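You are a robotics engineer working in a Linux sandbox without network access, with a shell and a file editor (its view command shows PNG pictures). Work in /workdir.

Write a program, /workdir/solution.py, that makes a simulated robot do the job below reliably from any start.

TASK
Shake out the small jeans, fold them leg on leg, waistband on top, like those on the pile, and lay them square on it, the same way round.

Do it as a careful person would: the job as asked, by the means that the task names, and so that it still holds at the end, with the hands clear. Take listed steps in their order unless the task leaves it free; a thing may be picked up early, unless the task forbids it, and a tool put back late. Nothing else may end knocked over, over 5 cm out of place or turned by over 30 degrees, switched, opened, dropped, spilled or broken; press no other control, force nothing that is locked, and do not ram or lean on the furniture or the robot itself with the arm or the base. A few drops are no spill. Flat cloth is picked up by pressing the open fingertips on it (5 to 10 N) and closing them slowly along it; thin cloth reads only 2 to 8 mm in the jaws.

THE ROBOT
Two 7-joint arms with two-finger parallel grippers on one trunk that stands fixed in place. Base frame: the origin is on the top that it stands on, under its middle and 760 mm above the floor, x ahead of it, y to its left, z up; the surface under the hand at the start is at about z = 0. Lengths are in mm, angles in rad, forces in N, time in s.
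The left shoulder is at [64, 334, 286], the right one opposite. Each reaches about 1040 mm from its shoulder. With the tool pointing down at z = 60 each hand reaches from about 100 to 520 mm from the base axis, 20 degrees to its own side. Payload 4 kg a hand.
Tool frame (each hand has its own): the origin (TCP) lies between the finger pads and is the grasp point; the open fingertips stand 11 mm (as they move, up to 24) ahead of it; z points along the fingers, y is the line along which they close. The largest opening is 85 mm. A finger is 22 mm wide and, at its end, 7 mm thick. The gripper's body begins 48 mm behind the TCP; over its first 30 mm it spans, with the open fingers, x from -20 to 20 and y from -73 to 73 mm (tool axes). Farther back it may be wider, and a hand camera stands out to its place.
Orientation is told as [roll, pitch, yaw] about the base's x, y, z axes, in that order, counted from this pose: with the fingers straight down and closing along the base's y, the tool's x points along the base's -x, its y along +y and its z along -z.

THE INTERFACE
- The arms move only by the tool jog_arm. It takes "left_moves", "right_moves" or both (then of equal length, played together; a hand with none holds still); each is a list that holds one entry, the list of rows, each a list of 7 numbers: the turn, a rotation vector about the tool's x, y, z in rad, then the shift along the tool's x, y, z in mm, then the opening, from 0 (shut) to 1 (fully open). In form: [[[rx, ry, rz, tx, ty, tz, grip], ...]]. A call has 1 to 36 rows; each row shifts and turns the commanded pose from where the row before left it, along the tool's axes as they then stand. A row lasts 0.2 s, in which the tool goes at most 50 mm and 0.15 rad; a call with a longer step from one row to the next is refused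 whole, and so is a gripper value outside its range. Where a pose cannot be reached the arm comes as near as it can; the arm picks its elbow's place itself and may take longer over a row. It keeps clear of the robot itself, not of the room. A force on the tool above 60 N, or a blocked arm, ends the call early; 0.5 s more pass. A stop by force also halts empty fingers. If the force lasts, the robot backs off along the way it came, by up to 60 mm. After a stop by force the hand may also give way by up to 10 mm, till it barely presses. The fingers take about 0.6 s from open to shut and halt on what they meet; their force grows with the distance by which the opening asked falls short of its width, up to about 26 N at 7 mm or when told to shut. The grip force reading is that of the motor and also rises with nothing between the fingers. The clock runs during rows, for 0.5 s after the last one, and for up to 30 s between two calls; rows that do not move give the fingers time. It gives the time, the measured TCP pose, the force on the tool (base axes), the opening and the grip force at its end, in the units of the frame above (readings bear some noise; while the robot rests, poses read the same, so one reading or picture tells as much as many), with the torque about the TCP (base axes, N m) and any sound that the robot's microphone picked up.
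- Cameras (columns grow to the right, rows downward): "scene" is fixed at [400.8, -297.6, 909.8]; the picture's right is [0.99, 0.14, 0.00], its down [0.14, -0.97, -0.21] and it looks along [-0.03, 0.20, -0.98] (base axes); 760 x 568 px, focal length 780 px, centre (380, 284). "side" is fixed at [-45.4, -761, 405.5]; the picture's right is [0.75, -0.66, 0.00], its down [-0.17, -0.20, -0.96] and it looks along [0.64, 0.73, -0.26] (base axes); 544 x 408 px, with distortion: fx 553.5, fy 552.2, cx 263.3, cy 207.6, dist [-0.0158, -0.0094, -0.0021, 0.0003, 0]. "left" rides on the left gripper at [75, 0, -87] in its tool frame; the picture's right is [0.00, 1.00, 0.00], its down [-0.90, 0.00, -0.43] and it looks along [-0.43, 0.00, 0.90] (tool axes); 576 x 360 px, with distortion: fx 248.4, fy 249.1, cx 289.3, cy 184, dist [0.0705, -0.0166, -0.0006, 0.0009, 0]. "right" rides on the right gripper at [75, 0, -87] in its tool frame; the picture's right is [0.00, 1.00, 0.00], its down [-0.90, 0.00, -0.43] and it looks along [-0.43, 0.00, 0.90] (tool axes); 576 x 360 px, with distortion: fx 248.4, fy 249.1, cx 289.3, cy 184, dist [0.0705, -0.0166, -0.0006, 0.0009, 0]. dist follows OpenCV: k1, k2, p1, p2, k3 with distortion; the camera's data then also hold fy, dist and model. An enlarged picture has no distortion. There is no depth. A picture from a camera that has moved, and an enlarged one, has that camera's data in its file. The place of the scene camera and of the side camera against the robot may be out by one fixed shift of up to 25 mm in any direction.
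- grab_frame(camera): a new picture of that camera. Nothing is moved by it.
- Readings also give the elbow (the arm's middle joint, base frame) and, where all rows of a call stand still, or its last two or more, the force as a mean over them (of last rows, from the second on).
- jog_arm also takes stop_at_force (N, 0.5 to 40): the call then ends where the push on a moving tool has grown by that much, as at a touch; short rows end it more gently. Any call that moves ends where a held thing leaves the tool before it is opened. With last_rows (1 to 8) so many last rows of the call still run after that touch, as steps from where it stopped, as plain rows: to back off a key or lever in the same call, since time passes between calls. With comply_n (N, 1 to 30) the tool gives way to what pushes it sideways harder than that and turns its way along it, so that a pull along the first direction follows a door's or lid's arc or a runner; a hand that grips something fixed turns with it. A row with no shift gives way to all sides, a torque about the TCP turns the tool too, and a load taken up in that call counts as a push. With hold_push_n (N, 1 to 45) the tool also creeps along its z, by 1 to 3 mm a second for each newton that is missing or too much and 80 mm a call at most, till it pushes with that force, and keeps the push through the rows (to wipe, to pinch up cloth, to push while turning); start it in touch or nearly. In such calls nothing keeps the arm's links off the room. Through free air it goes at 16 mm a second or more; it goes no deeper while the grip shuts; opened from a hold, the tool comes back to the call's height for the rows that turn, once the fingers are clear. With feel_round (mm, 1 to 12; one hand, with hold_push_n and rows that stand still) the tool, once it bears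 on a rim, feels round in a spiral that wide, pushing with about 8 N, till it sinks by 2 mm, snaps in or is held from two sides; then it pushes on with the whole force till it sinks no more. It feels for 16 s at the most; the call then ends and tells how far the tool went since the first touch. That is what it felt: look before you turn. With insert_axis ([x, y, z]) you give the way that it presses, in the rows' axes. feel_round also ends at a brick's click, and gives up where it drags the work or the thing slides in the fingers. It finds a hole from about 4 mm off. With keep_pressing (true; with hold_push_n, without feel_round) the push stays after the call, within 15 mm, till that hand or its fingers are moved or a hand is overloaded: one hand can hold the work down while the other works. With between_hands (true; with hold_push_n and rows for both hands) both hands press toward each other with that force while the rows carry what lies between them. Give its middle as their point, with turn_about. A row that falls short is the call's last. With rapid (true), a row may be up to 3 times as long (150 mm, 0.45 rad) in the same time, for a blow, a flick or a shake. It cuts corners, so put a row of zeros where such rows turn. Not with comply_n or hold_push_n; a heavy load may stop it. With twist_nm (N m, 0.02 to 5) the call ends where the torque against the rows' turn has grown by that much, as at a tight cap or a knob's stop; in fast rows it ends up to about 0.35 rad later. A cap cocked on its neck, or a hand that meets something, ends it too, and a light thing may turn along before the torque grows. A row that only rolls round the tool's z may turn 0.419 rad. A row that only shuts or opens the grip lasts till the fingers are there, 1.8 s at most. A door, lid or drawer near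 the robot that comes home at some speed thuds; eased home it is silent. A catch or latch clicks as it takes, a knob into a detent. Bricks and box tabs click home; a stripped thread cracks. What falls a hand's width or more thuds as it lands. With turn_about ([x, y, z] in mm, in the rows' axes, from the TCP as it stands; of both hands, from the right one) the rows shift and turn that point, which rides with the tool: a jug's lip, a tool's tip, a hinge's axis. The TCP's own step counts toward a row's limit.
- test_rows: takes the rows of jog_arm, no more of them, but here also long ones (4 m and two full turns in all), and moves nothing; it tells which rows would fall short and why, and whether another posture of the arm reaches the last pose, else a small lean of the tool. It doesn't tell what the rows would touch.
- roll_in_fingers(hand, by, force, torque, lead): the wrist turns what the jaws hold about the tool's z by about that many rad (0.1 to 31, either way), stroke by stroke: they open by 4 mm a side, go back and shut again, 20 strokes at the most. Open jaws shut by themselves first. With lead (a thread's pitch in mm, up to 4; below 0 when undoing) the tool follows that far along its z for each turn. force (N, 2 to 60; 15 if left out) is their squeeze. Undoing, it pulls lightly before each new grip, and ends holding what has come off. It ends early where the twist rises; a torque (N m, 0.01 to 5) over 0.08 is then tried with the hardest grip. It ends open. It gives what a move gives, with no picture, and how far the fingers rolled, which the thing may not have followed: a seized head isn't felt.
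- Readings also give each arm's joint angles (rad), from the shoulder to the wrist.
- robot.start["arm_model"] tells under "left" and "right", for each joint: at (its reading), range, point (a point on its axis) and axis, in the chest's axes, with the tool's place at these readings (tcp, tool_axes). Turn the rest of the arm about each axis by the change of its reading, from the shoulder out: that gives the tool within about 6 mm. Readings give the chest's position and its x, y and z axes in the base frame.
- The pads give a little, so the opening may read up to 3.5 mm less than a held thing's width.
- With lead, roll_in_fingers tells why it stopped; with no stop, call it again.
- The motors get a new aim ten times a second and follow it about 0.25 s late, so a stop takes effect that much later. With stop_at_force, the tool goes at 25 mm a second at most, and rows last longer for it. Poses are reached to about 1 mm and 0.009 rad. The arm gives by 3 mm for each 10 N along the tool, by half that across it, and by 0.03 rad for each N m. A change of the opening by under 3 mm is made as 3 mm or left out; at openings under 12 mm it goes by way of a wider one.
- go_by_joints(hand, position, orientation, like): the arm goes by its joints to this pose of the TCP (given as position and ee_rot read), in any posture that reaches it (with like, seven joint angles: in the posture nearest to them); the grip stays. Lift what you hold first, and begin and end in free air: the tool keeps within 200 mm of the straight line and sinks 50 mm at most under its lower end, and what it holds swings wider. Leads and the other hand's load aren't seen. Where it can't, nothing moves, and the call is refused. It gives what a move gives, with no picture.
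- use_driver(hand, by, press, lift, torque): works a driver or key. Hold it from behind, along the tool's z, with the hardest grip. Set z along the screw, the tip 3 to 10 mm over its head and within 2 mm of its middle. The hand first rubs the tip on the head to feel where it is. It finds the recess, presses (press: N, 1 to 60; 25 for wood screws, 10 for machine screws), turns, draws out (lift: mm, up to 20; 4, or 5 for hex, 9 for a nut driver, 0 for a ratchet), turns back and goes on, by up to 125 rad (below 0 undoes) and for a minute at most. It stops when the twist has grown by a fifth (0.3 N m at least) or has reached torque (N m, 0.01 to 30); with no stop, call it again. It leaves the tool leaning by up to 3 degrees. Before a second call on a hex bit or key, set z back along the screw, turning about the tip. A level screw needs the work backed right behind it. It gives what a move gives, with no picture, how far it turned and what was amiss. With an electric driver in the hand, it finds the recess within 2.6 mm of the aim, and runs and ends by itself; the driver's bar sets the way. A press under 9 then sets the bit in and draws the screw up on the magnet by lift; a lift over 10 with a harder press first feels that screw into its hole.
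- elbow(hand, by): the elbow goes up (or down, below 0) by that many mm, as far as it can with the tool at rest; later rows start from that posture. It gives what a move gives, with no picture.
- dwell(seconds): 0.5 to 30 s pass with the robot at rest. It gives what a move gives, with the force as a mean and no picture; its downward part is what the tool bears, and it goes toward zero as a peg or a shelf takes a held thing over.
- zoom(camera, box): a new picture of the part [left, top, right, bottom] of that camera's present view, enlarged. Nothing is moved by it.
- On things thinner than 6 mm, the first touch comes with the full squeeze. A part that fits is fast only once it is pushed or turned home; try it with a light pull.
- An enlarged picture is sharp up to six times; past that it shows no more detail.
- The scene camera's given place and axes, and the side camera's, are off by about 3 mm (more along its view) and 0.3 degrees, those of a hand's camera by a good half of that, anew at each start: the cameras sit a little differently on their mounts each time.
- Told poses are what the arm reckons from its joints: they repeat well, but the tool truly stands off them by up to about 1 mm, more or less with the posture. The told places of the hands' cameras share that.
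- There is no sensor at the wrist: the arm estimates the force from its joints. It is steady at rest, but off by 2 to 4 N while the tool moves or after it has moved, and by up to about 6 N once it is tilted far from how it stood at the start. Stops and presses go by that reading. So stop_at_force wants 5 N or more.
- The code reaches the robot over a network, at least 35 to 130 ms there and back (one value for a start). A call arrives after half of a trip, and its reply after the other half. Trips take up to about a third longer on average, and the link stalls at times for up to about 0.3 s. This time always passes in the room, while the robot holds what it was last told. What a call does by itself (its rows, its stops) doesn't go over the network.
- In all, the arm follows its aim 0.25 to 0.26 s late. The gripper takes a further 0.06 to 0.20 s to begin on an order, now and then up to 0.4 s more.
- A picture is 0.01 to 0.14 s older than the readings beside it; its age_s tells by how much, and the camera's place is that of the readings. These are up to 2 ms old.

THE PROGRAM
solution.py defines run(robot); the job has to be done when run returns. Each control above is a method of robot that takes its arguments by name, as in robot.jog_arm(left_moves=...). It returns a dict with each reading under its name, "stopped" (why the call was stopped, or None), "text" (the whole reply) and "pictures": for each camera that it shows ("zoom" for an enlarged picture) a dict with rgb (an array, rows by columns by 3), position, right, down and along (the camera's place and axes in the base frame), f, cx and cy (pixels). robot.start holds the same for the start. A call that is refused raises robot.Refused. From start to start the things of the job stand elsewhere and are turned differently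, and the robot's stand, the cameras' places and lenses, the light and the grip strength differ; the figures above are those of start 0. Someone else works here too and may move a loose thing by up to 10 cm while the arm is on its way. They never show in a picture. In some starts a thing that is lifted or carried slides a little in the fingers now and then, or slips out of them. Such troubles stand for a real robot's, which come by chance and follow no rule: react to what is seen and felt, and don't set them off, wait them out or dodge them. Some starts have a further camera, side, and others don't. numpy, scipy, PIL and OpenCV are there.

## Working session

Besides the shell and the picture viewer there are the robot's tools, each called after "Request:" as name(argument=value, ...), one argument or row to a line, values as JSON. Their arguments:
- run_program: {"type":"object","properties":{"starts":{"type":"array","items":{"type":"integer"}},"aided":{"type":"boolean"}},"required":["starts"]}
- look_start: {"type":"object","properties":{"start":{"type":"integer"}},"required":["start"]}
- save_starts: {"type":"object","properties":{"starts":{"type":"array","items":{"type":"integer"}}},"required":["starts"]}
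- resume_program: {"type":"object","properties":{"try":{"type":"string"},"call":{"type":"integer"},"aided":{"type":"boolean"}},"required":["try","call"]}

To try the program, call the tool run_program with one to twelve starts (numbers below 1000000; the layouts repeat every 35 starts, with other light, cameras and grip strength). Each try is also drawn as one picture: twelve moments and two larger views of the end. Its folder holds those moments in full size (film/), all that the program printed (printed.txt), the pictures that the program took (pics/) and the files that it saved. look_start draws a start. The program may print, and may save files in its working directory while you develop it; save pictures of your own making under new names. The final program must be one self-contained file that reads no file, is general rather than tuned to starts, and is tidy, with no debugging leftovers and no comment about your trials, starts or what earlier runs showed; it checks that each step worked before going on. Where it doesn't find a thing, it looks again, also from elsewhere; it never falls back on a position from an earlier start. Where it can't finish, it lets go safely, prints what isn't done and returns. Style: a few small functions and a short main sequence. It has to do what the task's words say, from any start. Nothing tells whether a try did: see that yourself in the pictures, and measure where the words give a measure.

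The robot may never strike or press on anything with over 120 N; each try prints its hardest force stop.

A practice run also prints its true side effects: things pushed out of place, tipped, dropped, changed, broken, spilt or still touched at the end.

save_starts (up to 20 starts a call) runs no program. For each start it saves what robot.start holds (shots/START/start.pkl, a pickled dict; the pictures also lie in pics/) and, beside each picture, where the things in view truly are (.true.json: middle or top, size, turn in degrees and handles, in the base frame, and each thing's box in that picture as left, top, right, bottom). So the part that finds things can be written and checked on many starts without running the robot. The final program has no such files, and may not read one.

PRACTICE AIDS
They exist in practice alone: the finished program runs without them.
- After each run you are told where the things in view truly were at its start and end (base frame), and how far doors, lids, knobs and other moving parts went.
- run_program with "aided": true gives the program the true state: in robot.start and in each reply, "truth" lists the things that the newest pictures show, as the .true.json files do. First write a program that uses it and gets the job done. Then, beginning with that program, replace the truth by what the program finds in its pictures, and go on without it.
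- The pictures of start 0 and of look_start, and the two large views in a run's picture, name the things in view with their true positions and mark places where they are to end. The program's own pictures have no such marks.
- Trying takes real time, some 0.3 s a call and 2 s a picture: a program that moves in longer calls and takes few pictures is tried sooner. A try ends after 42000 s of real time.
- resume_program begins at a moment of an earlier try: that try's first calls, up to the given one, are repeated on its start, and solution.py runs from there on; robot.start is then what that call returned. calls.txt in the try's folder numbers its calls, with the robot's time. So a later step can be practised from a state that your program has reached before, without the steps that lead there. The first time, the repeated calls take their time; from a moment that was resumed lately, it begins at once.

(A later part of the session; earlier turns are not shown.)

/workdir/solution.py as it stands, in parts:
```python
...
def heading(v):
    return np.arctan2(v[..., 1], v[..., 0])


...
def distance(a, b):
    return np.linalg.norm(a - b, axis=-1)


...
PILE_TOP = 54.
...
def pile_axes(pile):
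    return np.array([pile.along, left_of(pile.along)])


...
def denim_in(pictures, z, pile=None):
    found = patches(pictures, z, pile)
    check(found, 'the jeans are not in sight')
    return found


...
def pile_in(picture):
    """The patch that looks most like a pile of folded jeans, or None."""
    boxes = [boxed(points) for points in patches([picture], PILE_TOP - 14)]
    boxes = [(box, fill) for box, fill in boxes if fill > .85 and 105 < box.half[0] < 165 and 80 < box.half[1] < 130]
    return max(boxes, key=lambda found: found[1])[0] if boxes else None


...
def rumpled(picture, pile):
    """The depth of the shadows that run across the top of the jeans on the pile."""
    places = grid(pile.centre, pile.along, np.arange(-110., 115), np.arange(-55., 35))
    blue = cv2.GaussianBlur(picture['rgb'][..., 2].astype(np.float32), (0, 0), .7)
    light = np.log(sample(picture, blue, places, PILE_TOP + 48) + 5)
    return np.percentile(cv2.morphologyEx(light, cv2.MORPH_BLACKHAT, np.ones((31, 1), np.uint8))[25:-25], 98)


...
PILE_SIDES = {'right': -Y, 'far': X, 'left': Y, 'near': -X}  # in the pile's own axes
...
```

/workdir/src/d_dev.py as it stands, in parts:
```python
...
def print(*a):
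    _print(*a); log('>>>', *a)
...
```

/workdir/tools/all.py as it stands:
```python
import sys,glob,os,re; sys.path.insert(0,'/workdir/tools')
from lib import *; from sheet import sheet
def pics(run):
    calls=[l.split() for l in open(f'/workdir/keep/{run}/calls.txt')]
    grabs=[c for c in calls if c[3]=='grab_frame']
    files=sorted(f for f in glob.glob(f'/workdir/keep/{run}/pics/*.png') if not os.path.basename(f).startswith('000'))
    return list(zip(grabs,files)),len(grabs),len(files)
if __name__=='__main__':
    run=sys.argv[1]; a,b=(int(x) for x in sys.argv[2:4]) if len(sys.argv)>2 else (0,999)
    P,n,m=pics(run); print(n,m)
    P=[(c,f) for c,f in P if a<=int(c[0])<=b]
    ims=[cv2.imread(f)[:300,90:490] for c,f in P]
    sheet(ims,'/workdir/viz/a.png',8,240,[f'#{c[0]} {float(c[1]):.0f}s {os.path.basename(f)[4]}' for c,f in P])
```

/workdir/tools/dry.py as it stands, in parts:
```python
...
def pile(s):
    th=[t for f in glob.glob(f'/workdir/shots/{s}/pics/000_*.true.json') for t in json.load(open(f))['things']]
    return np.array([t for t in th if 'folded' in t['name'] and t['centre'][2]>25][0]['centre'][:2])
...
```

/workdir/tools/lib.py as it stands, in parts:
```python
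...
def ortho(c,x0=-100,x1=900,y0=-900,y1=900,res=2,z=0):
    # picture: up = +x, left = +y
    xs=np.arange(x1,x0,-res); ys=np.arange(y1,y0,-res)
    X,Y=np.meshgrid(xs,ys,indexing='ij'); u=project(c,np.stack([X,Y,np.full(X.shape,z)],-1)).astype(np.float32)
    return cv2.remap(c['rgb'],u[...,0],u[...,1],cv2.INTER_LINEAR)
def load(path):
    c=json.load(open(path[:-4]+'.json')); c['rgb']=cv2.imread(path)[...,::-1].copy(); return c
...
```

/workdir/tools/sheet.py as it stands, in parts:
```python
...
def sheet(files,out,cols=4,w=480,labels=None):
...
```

View /workdir/viz/a217.png

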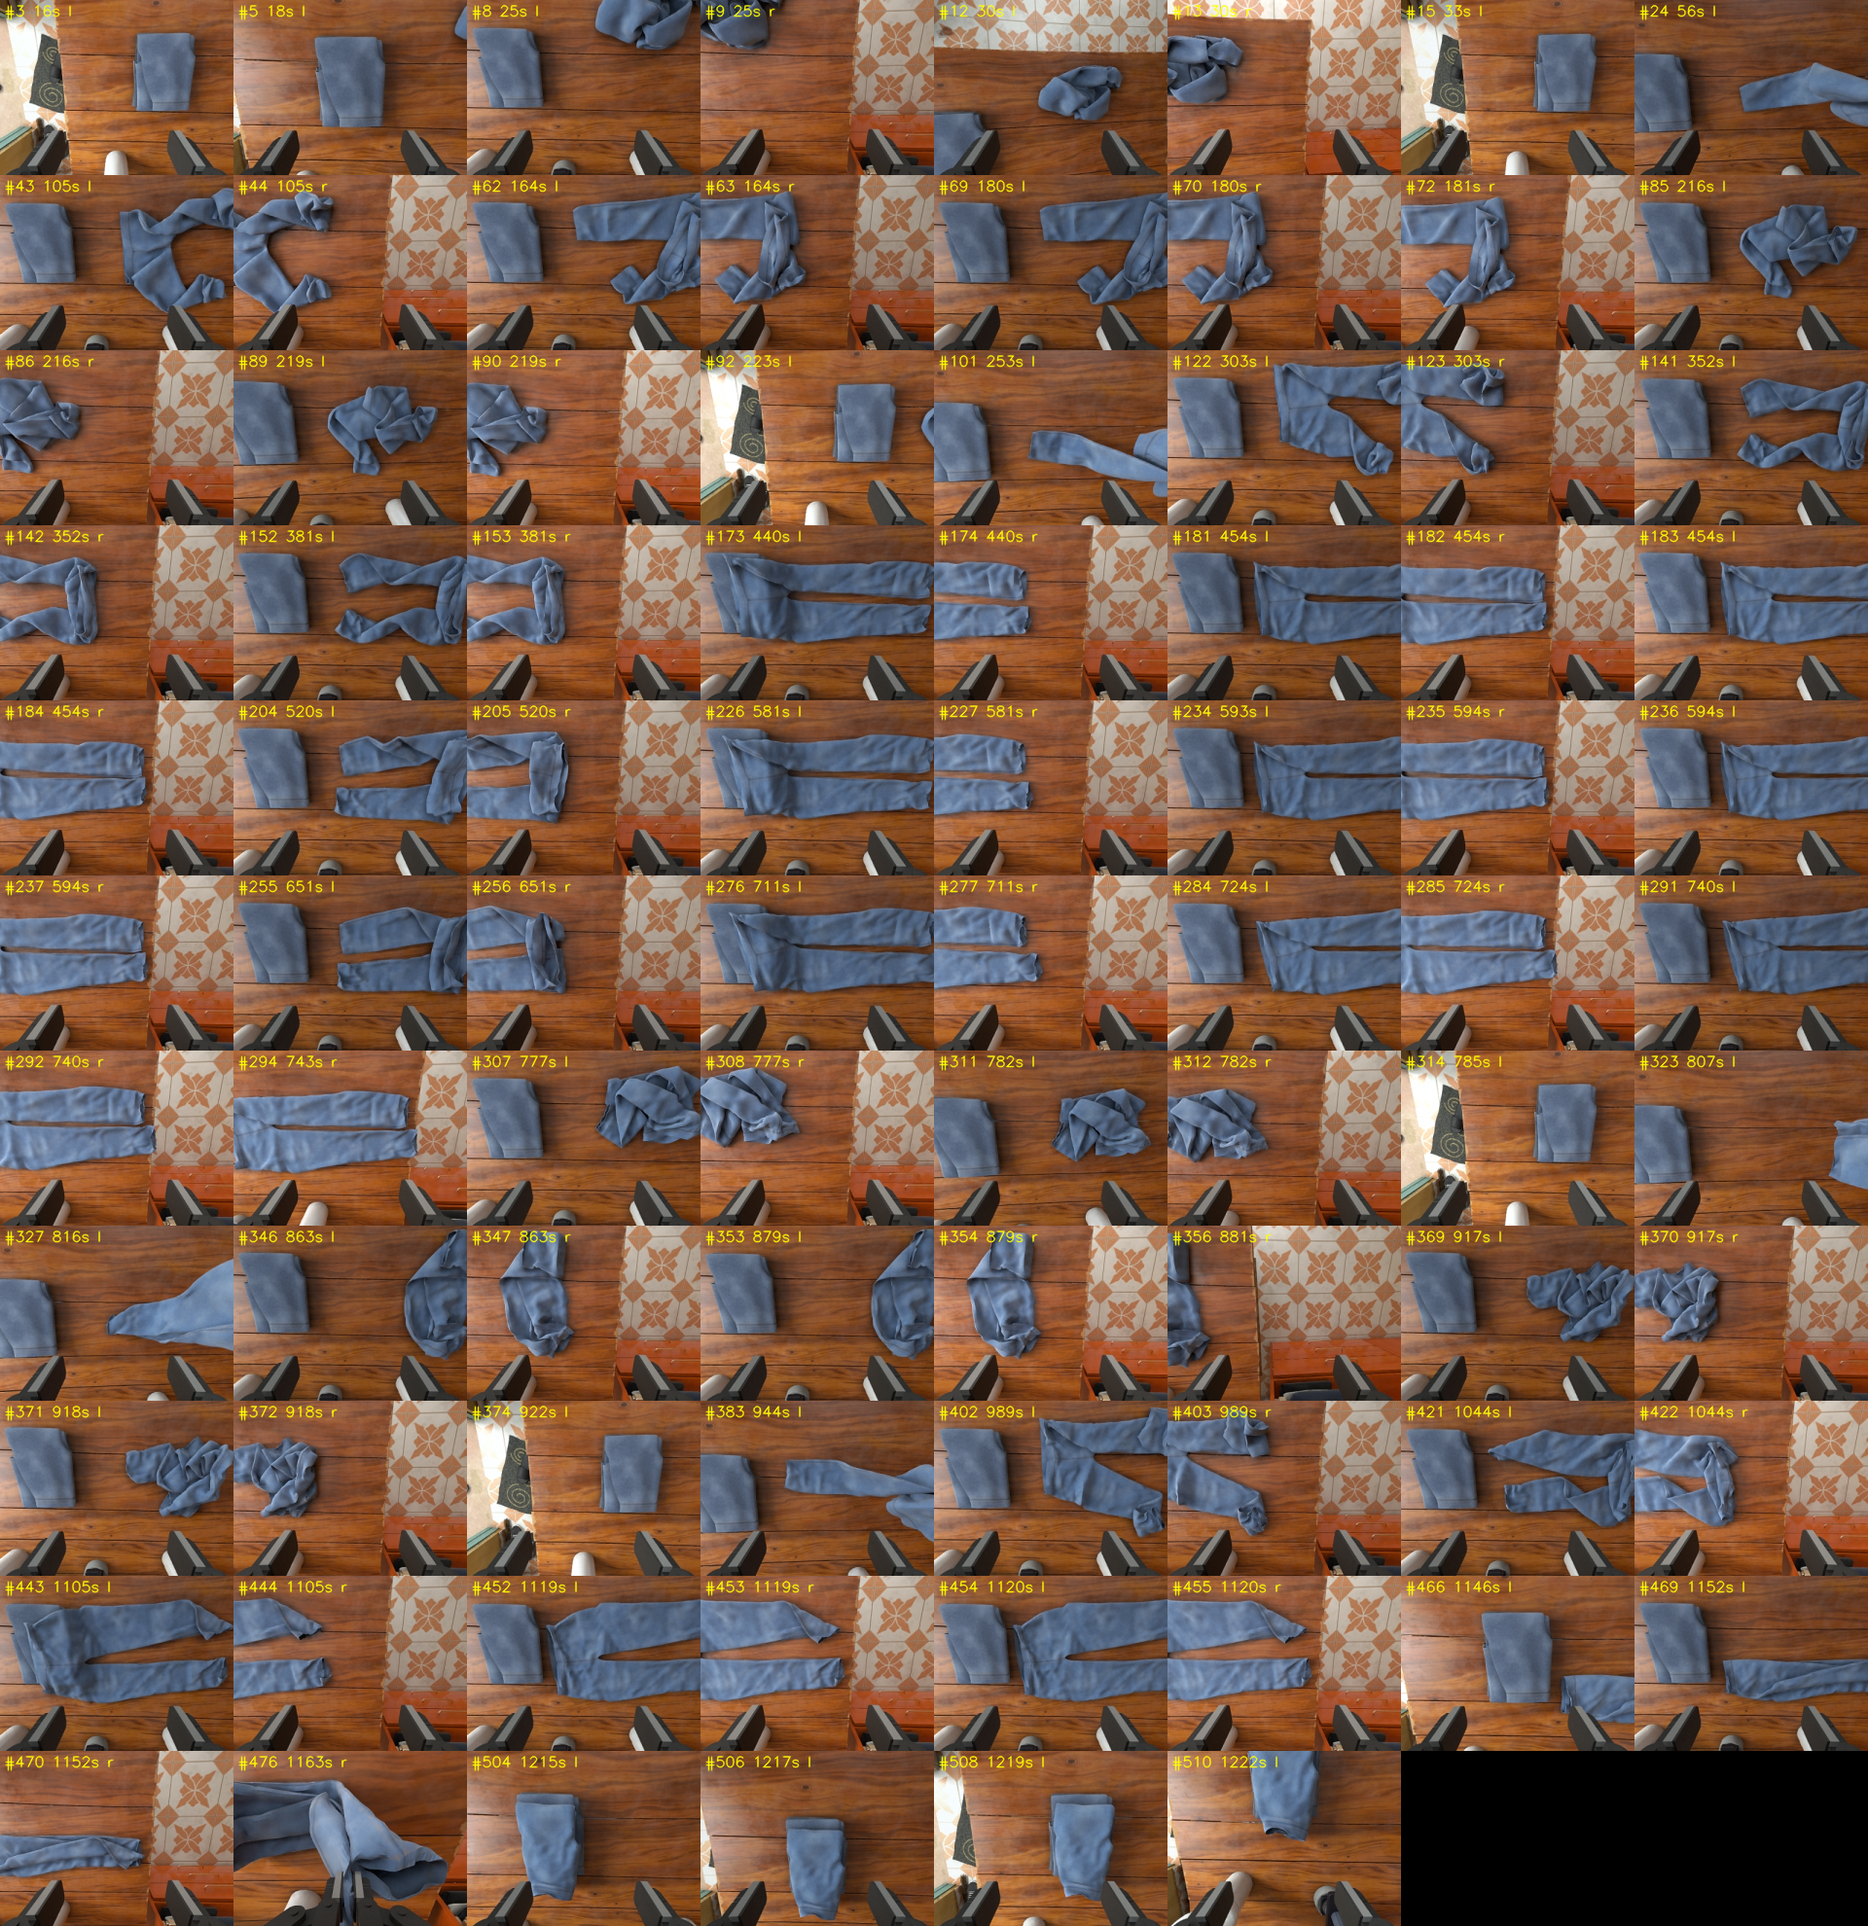

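View /workdir/viz/a215.png

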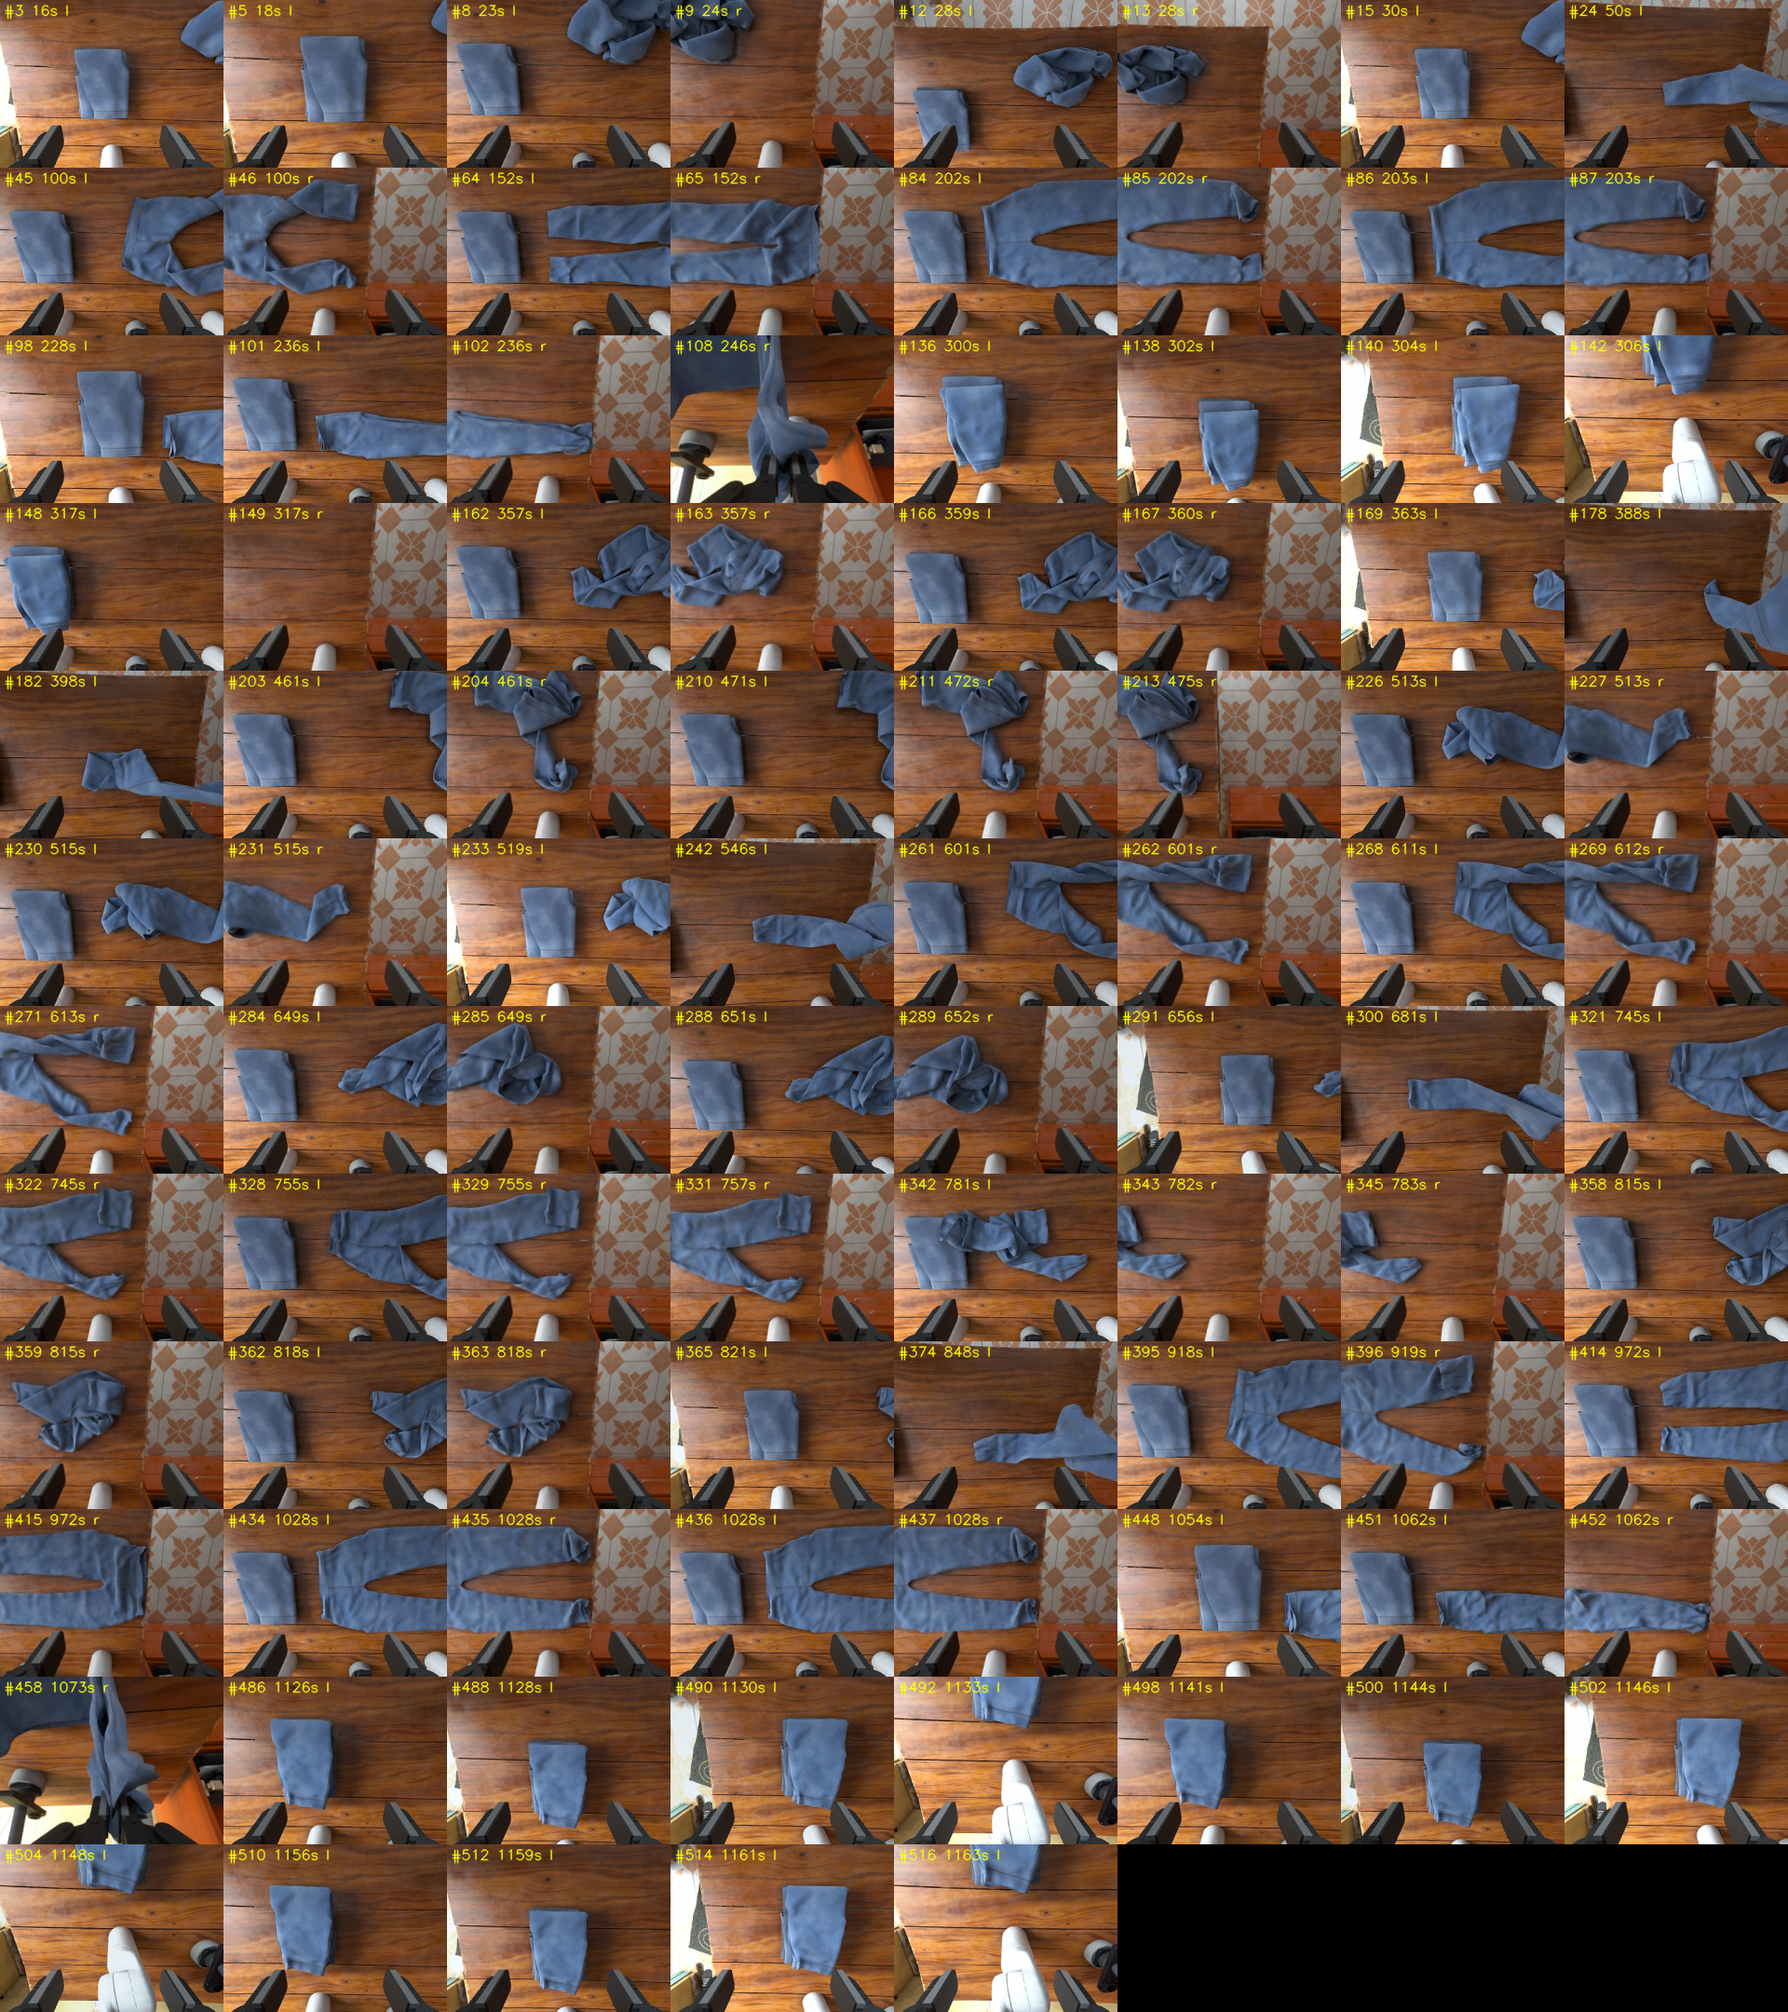

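View /workdir/viz/a211.png

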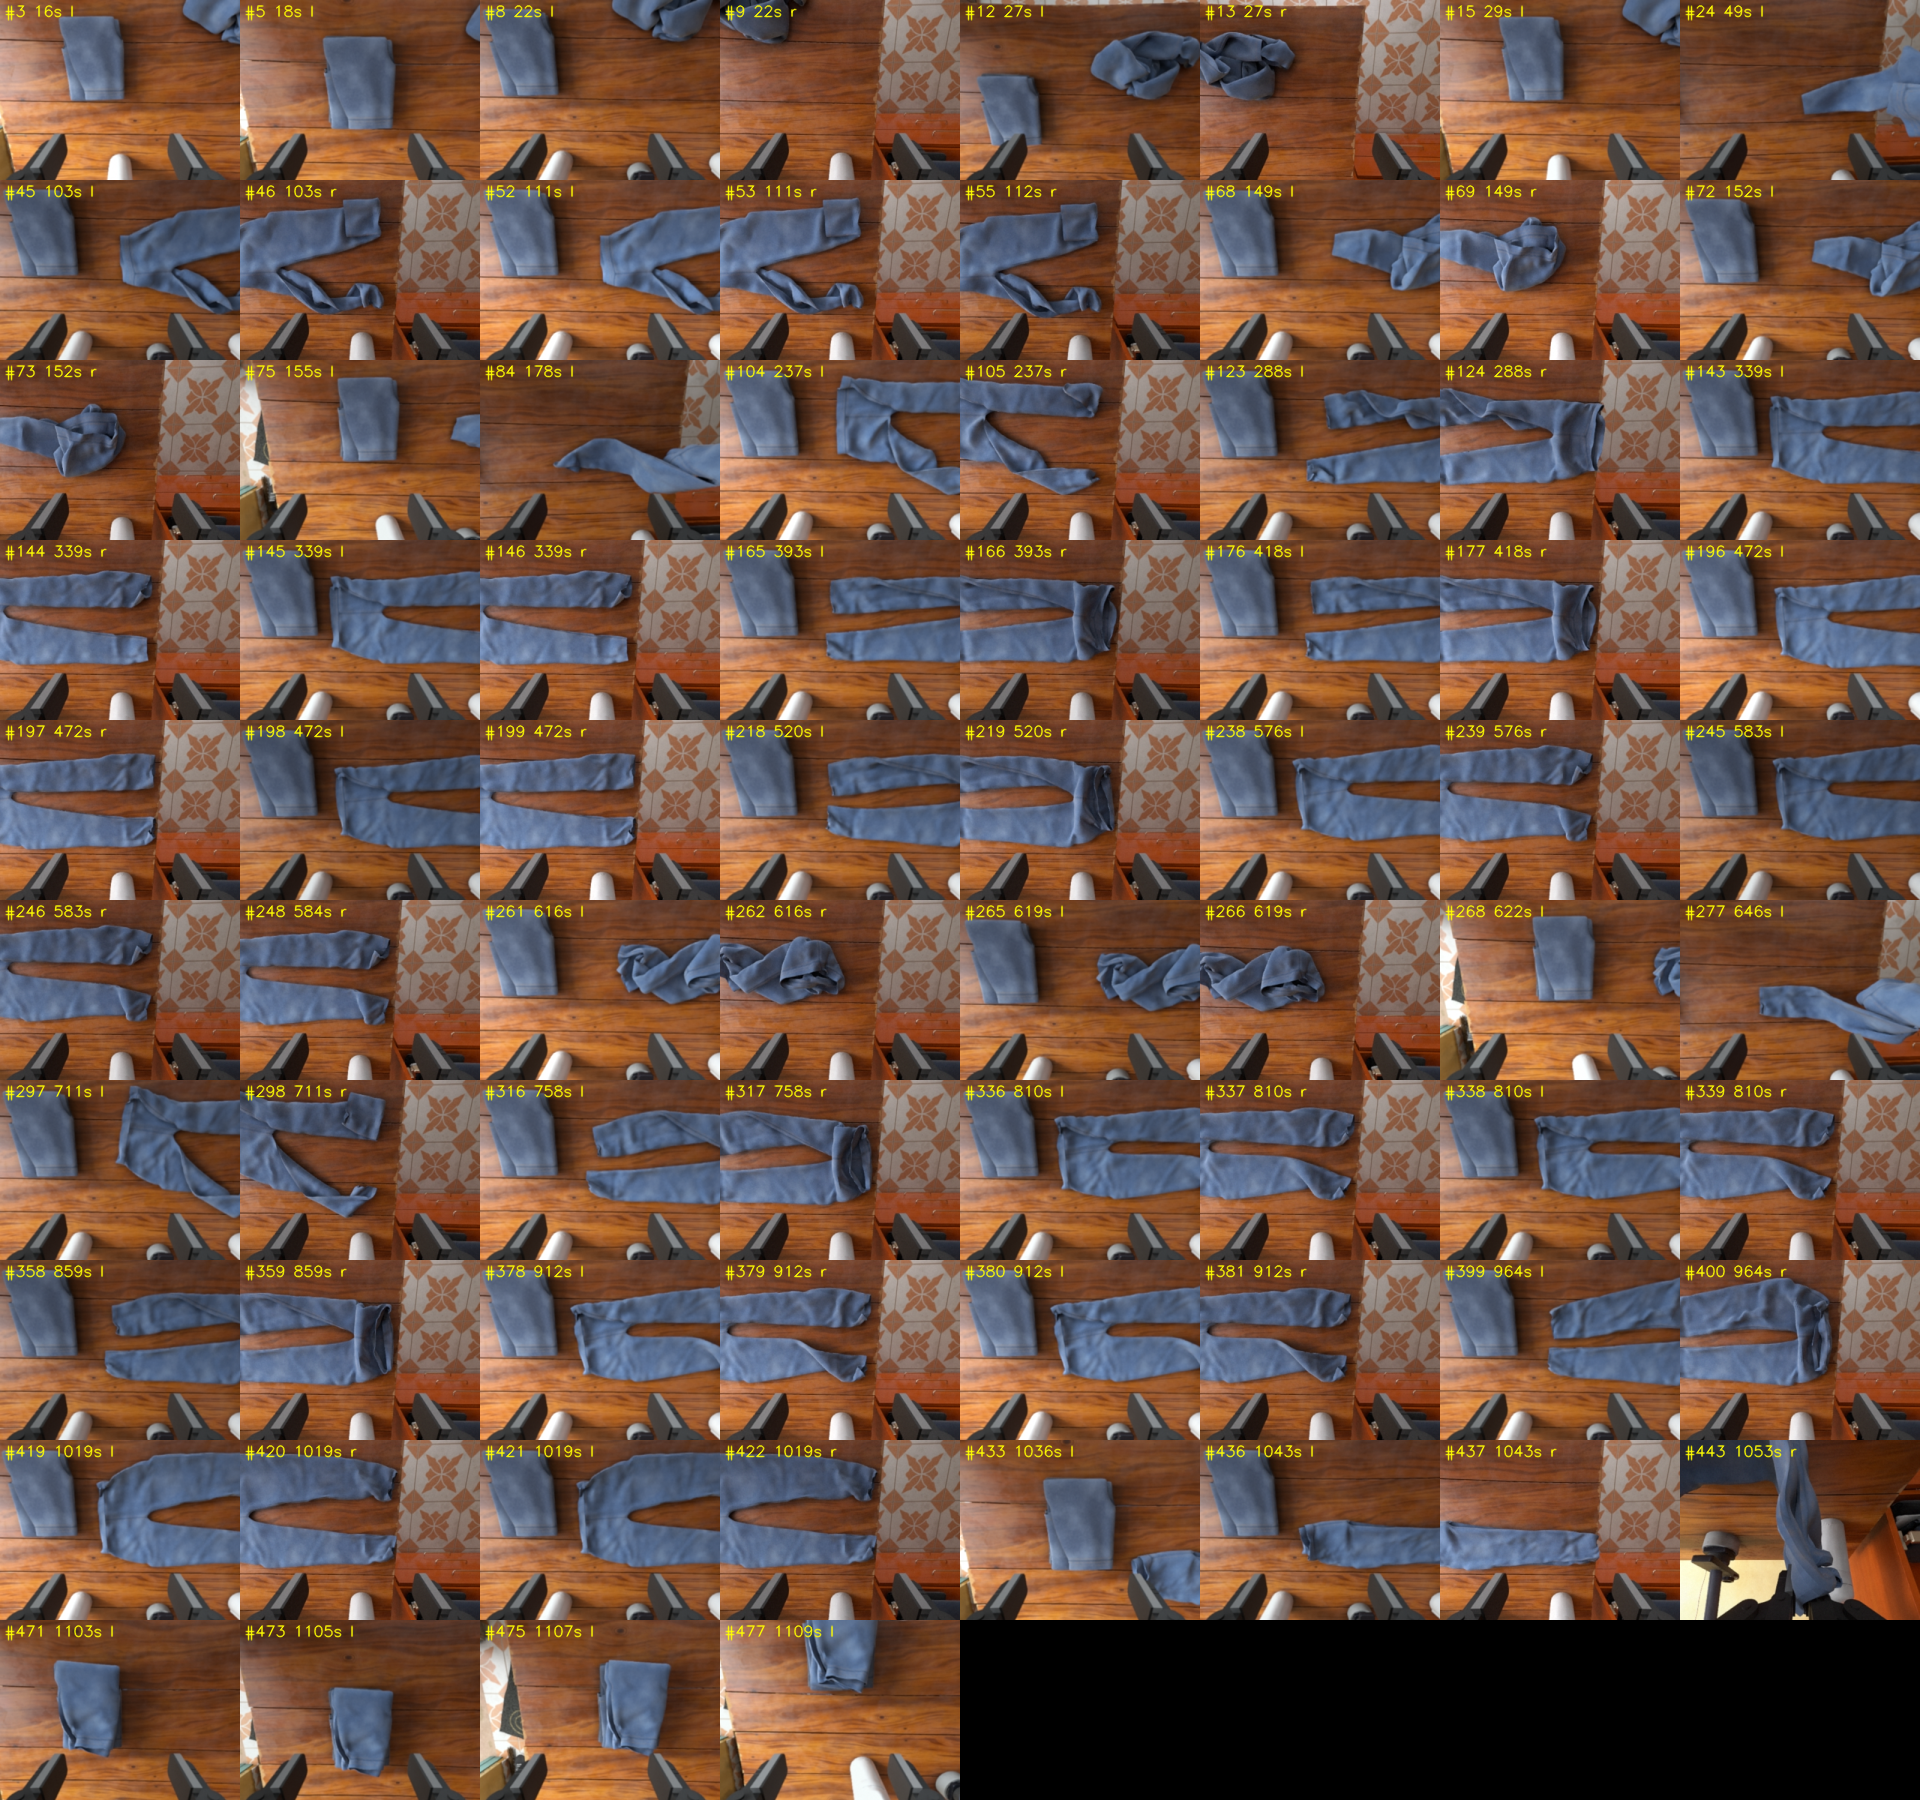

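View /workdir/viz/a213.png

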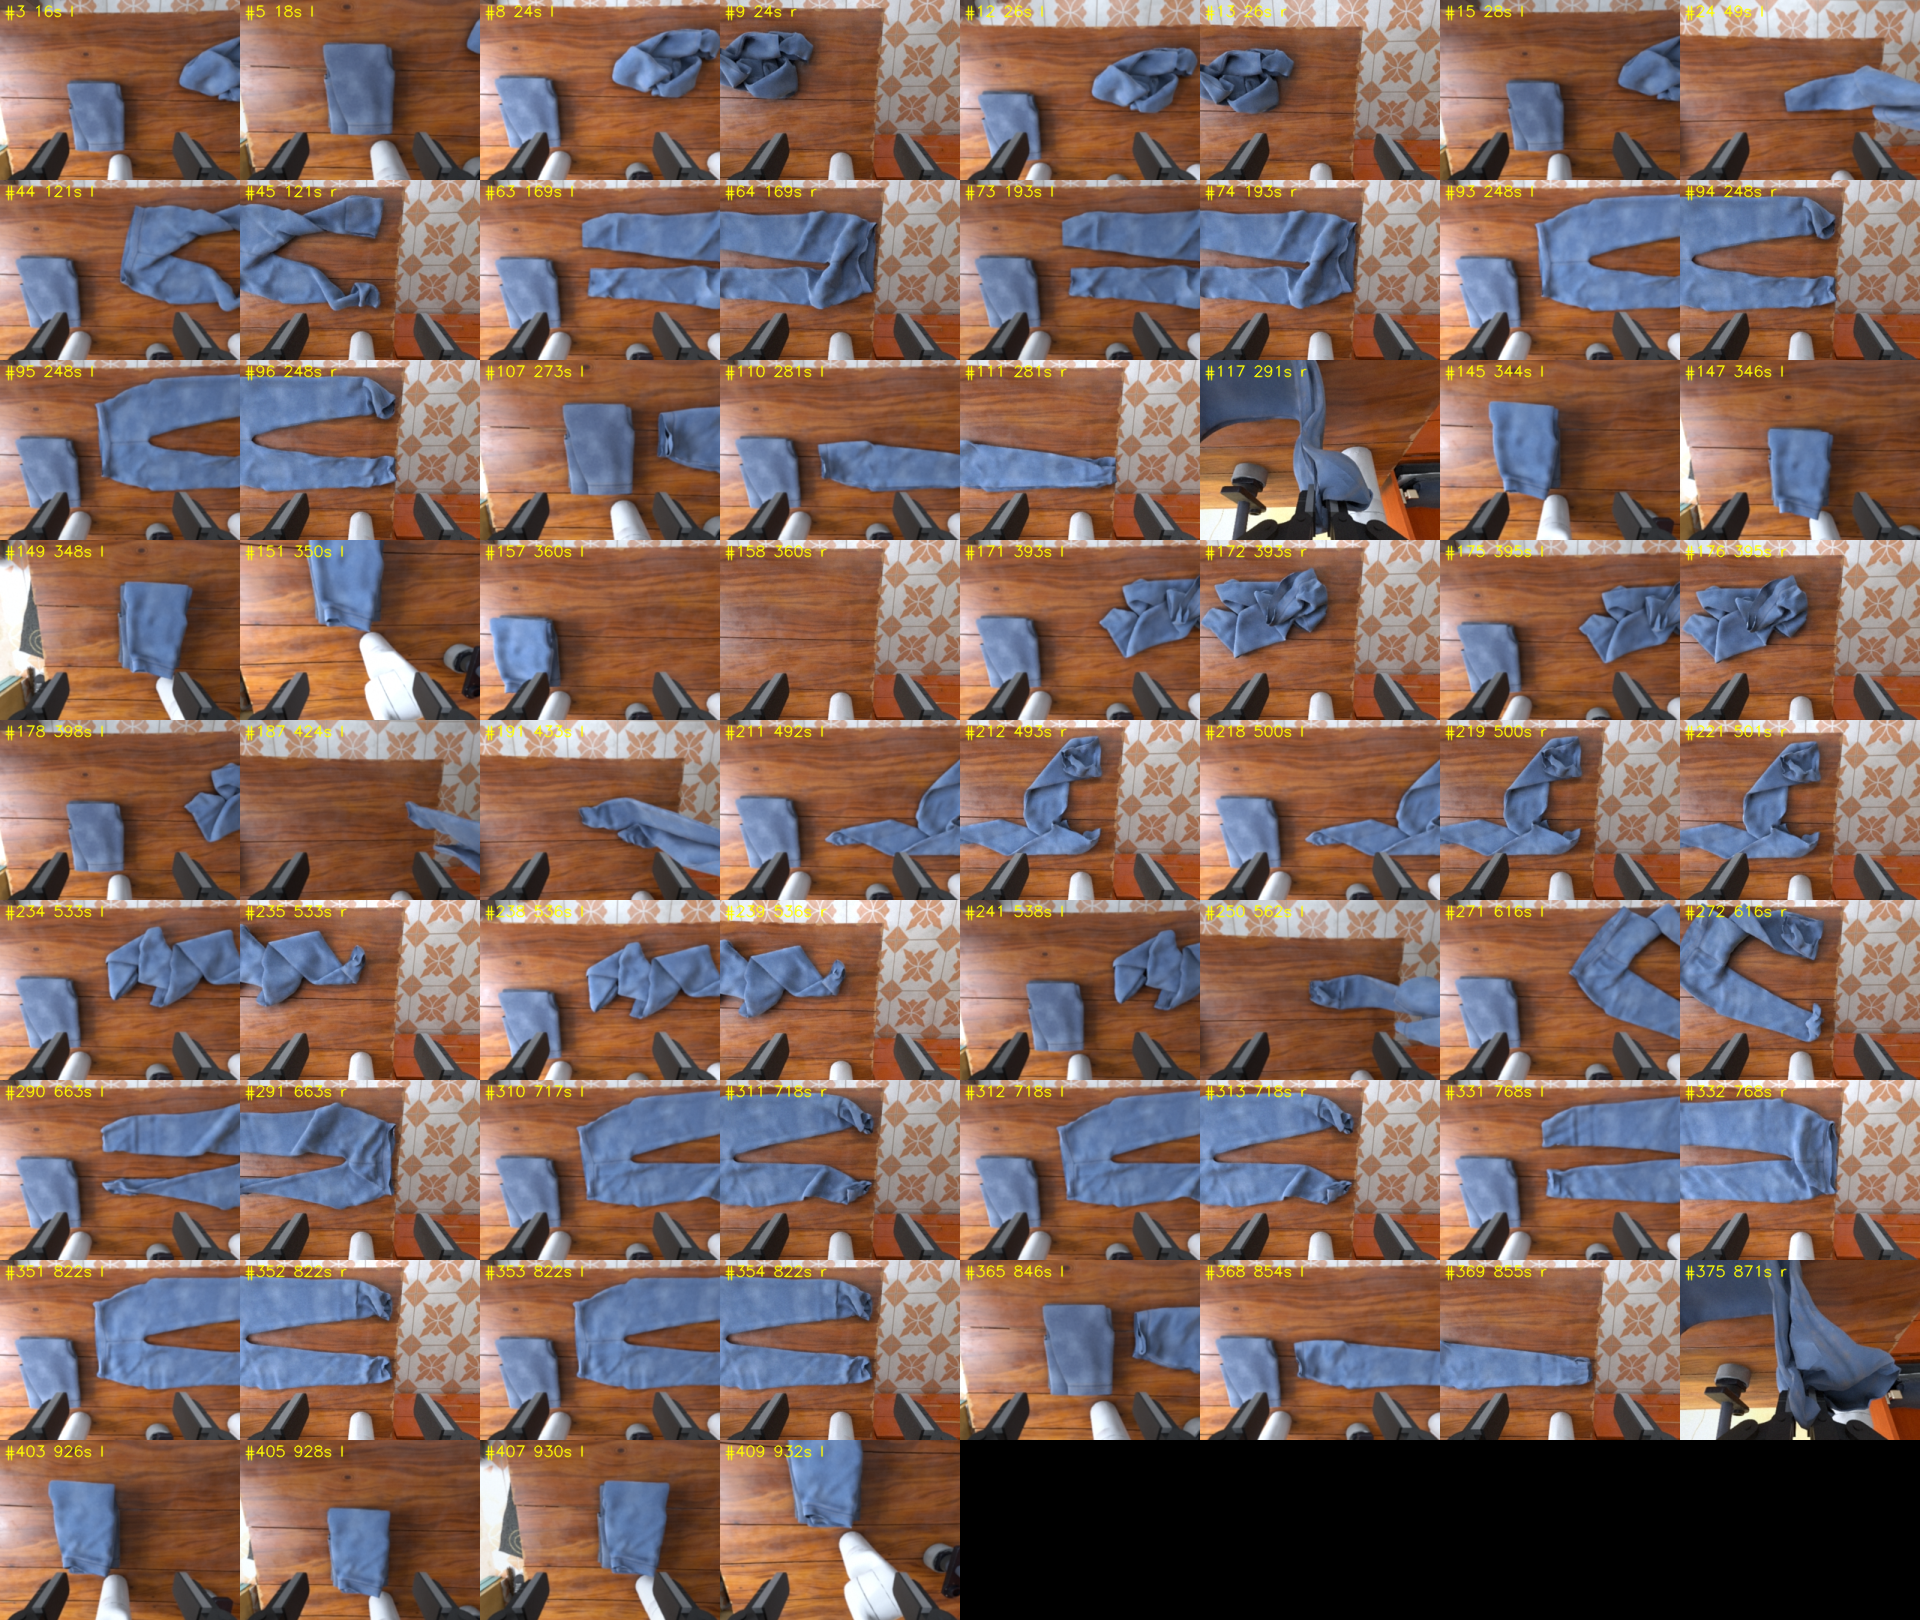

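```bash
cd /workdir && cat > /tmp/m1.py <<'E'
import sys; sys.path.insert(0,'/workdir/tools')
from all import *
G={'__name__':'s'}; exec(open('/workdir/keep/019_start210/solution.py').read(),G); globals().update({k:v for k,v in G.items() if not k.startswith('__') and k not in('run','sample')})
PC={210:(325,164),211:(475,414),212:(425,464),213:(275,414),214:(275,364),215:(375,364),217:(425,164),218:(325,464),222:(425,64),223:(325,414)}
def L(f):
    c=load(f); return c
ims=[];labs=[]
if __name__=='__main__':
  for s in PC:
    P,_,_=pics(f'019_start{s}'); pile=None
    for i,(c,f) in enumerate(P):
        p=L(f); z=p['position'][2]
        if f.endswith('left.png') and 430<z<485 and abs(p['position'][1]-PC[s][1])<40:
            q=pile_in(p)
            if q and np.abs(q.centre-PC[s]).max()<30 and i+3<len(P) and not(490<L(P[i+1][1])['position'][2]<530): pile=q
        if i+3<len(P) and all(P[i+k][1].endswith('left.png') and int(P[i+k][0][0])==int(c[0])+2*k for k in range(4)) and int(c[0])>100:
            outs=[]
            for k,(n,side) in enumerate(PILE_SIDES.items()):
                pic=L(P[i+k][1]); way=side@pile_axes(pile)
                pts=min(denim_in([pic],PILE_TOP+25),key=lambda a:distance(a.mean(0),pile.centre))
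                outs.append(round(float(((pts-pile.centre)@way-abs(side@pile.half)).max())))
            print(s,c[0],(pile.centre-PC[s]).round(),pile.half.round(),round(np.degrees(heading(pile.along)),1),dict(zip(PILE_SIDES,outs)),round(rumpled(L(P[i][1]),pile),2))
            for k in (1,3):
                pic=L(P[i+k][1]); x,y=PC[s]
                o=ortho(pic,x-215,x+185,y-150,y+150,1,95)[...,::-1].copy()
                cv2.rectangle(o,(50,185-132),(250,185+132),(0,255,0),1); cv2.rectangle(o,(35,185-147),(265,185+147),(0,0,255),1)
                ims.append(o); labs.append(f'{s} #{c[0]}')
  sheet(ims,'/workdir/viz/a.png',8,240,labs)
E
python3 /tmp/m1.py
```

```text
210 196 [0. 4.] [131.  98.] -0.0 {'right': -4, 'far': 2, 'left': 8, 'near': 8} 0.15
211 471 [-1.  5.] [129.  97.] 0.8 {'right': 1, 'far': 8, 'left': 2, 'near': 8} 0.24
212 180 [-1. -2.] [130.  98.] 0.0 {'right': 2, 'far': 4, 'left': 2, 'near': 22} 0.13
212 192 [-1. -2.] [130.  98.] 0.0 {'right': 4, 'far': 4, 'left': 2, 'near': 6} 0.18
213 145 [1. 1.] [130.  99.] -0.0 {'right': -4, 'far': 4, 'left': 0, 'near': 18} 0.13
213 403 [ 1. -0.] [130.  98.] 0.0 {'right': -4, 'far': 6, 'left': 2, 'near': 10} 0.14
215 136 [-1.  1.] [130.  99.] -0.0 {'right': 2, 'far': 4, 'left': 2, 'near': 48} 0.1
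215 486 [0. 1.] [129.  99.] -0.0 {'right': -2, 'far': 4, 'left': 2, 'near': 26} 0.08
215 498 [0. 1.] [129.  99.] -0.0 {'right': -4, 'far': 2, 'left': 0, 'near': 22} 0.11
215 510 [0. 1.] [129.  99.] -0.0 {'right': -2, 'far': 4, 'left': 2, 'near': 22} 0.11
217 504 [-1.  1.] [130.  99.] -0.0 {'right': -4, 'far': 4, 'left': 2, 'near': 62} 0.11
218 137 [3. 3.] [130.  99.] -0.0 {'right': 4, 'far': 6, 'left': 2, 'near': 12} 0.1
223 146 [3. 2.] [130.  98.] -0.0 {'right': -4, 'far': 6, 'left': 2, 'near': 14} 0.07
```

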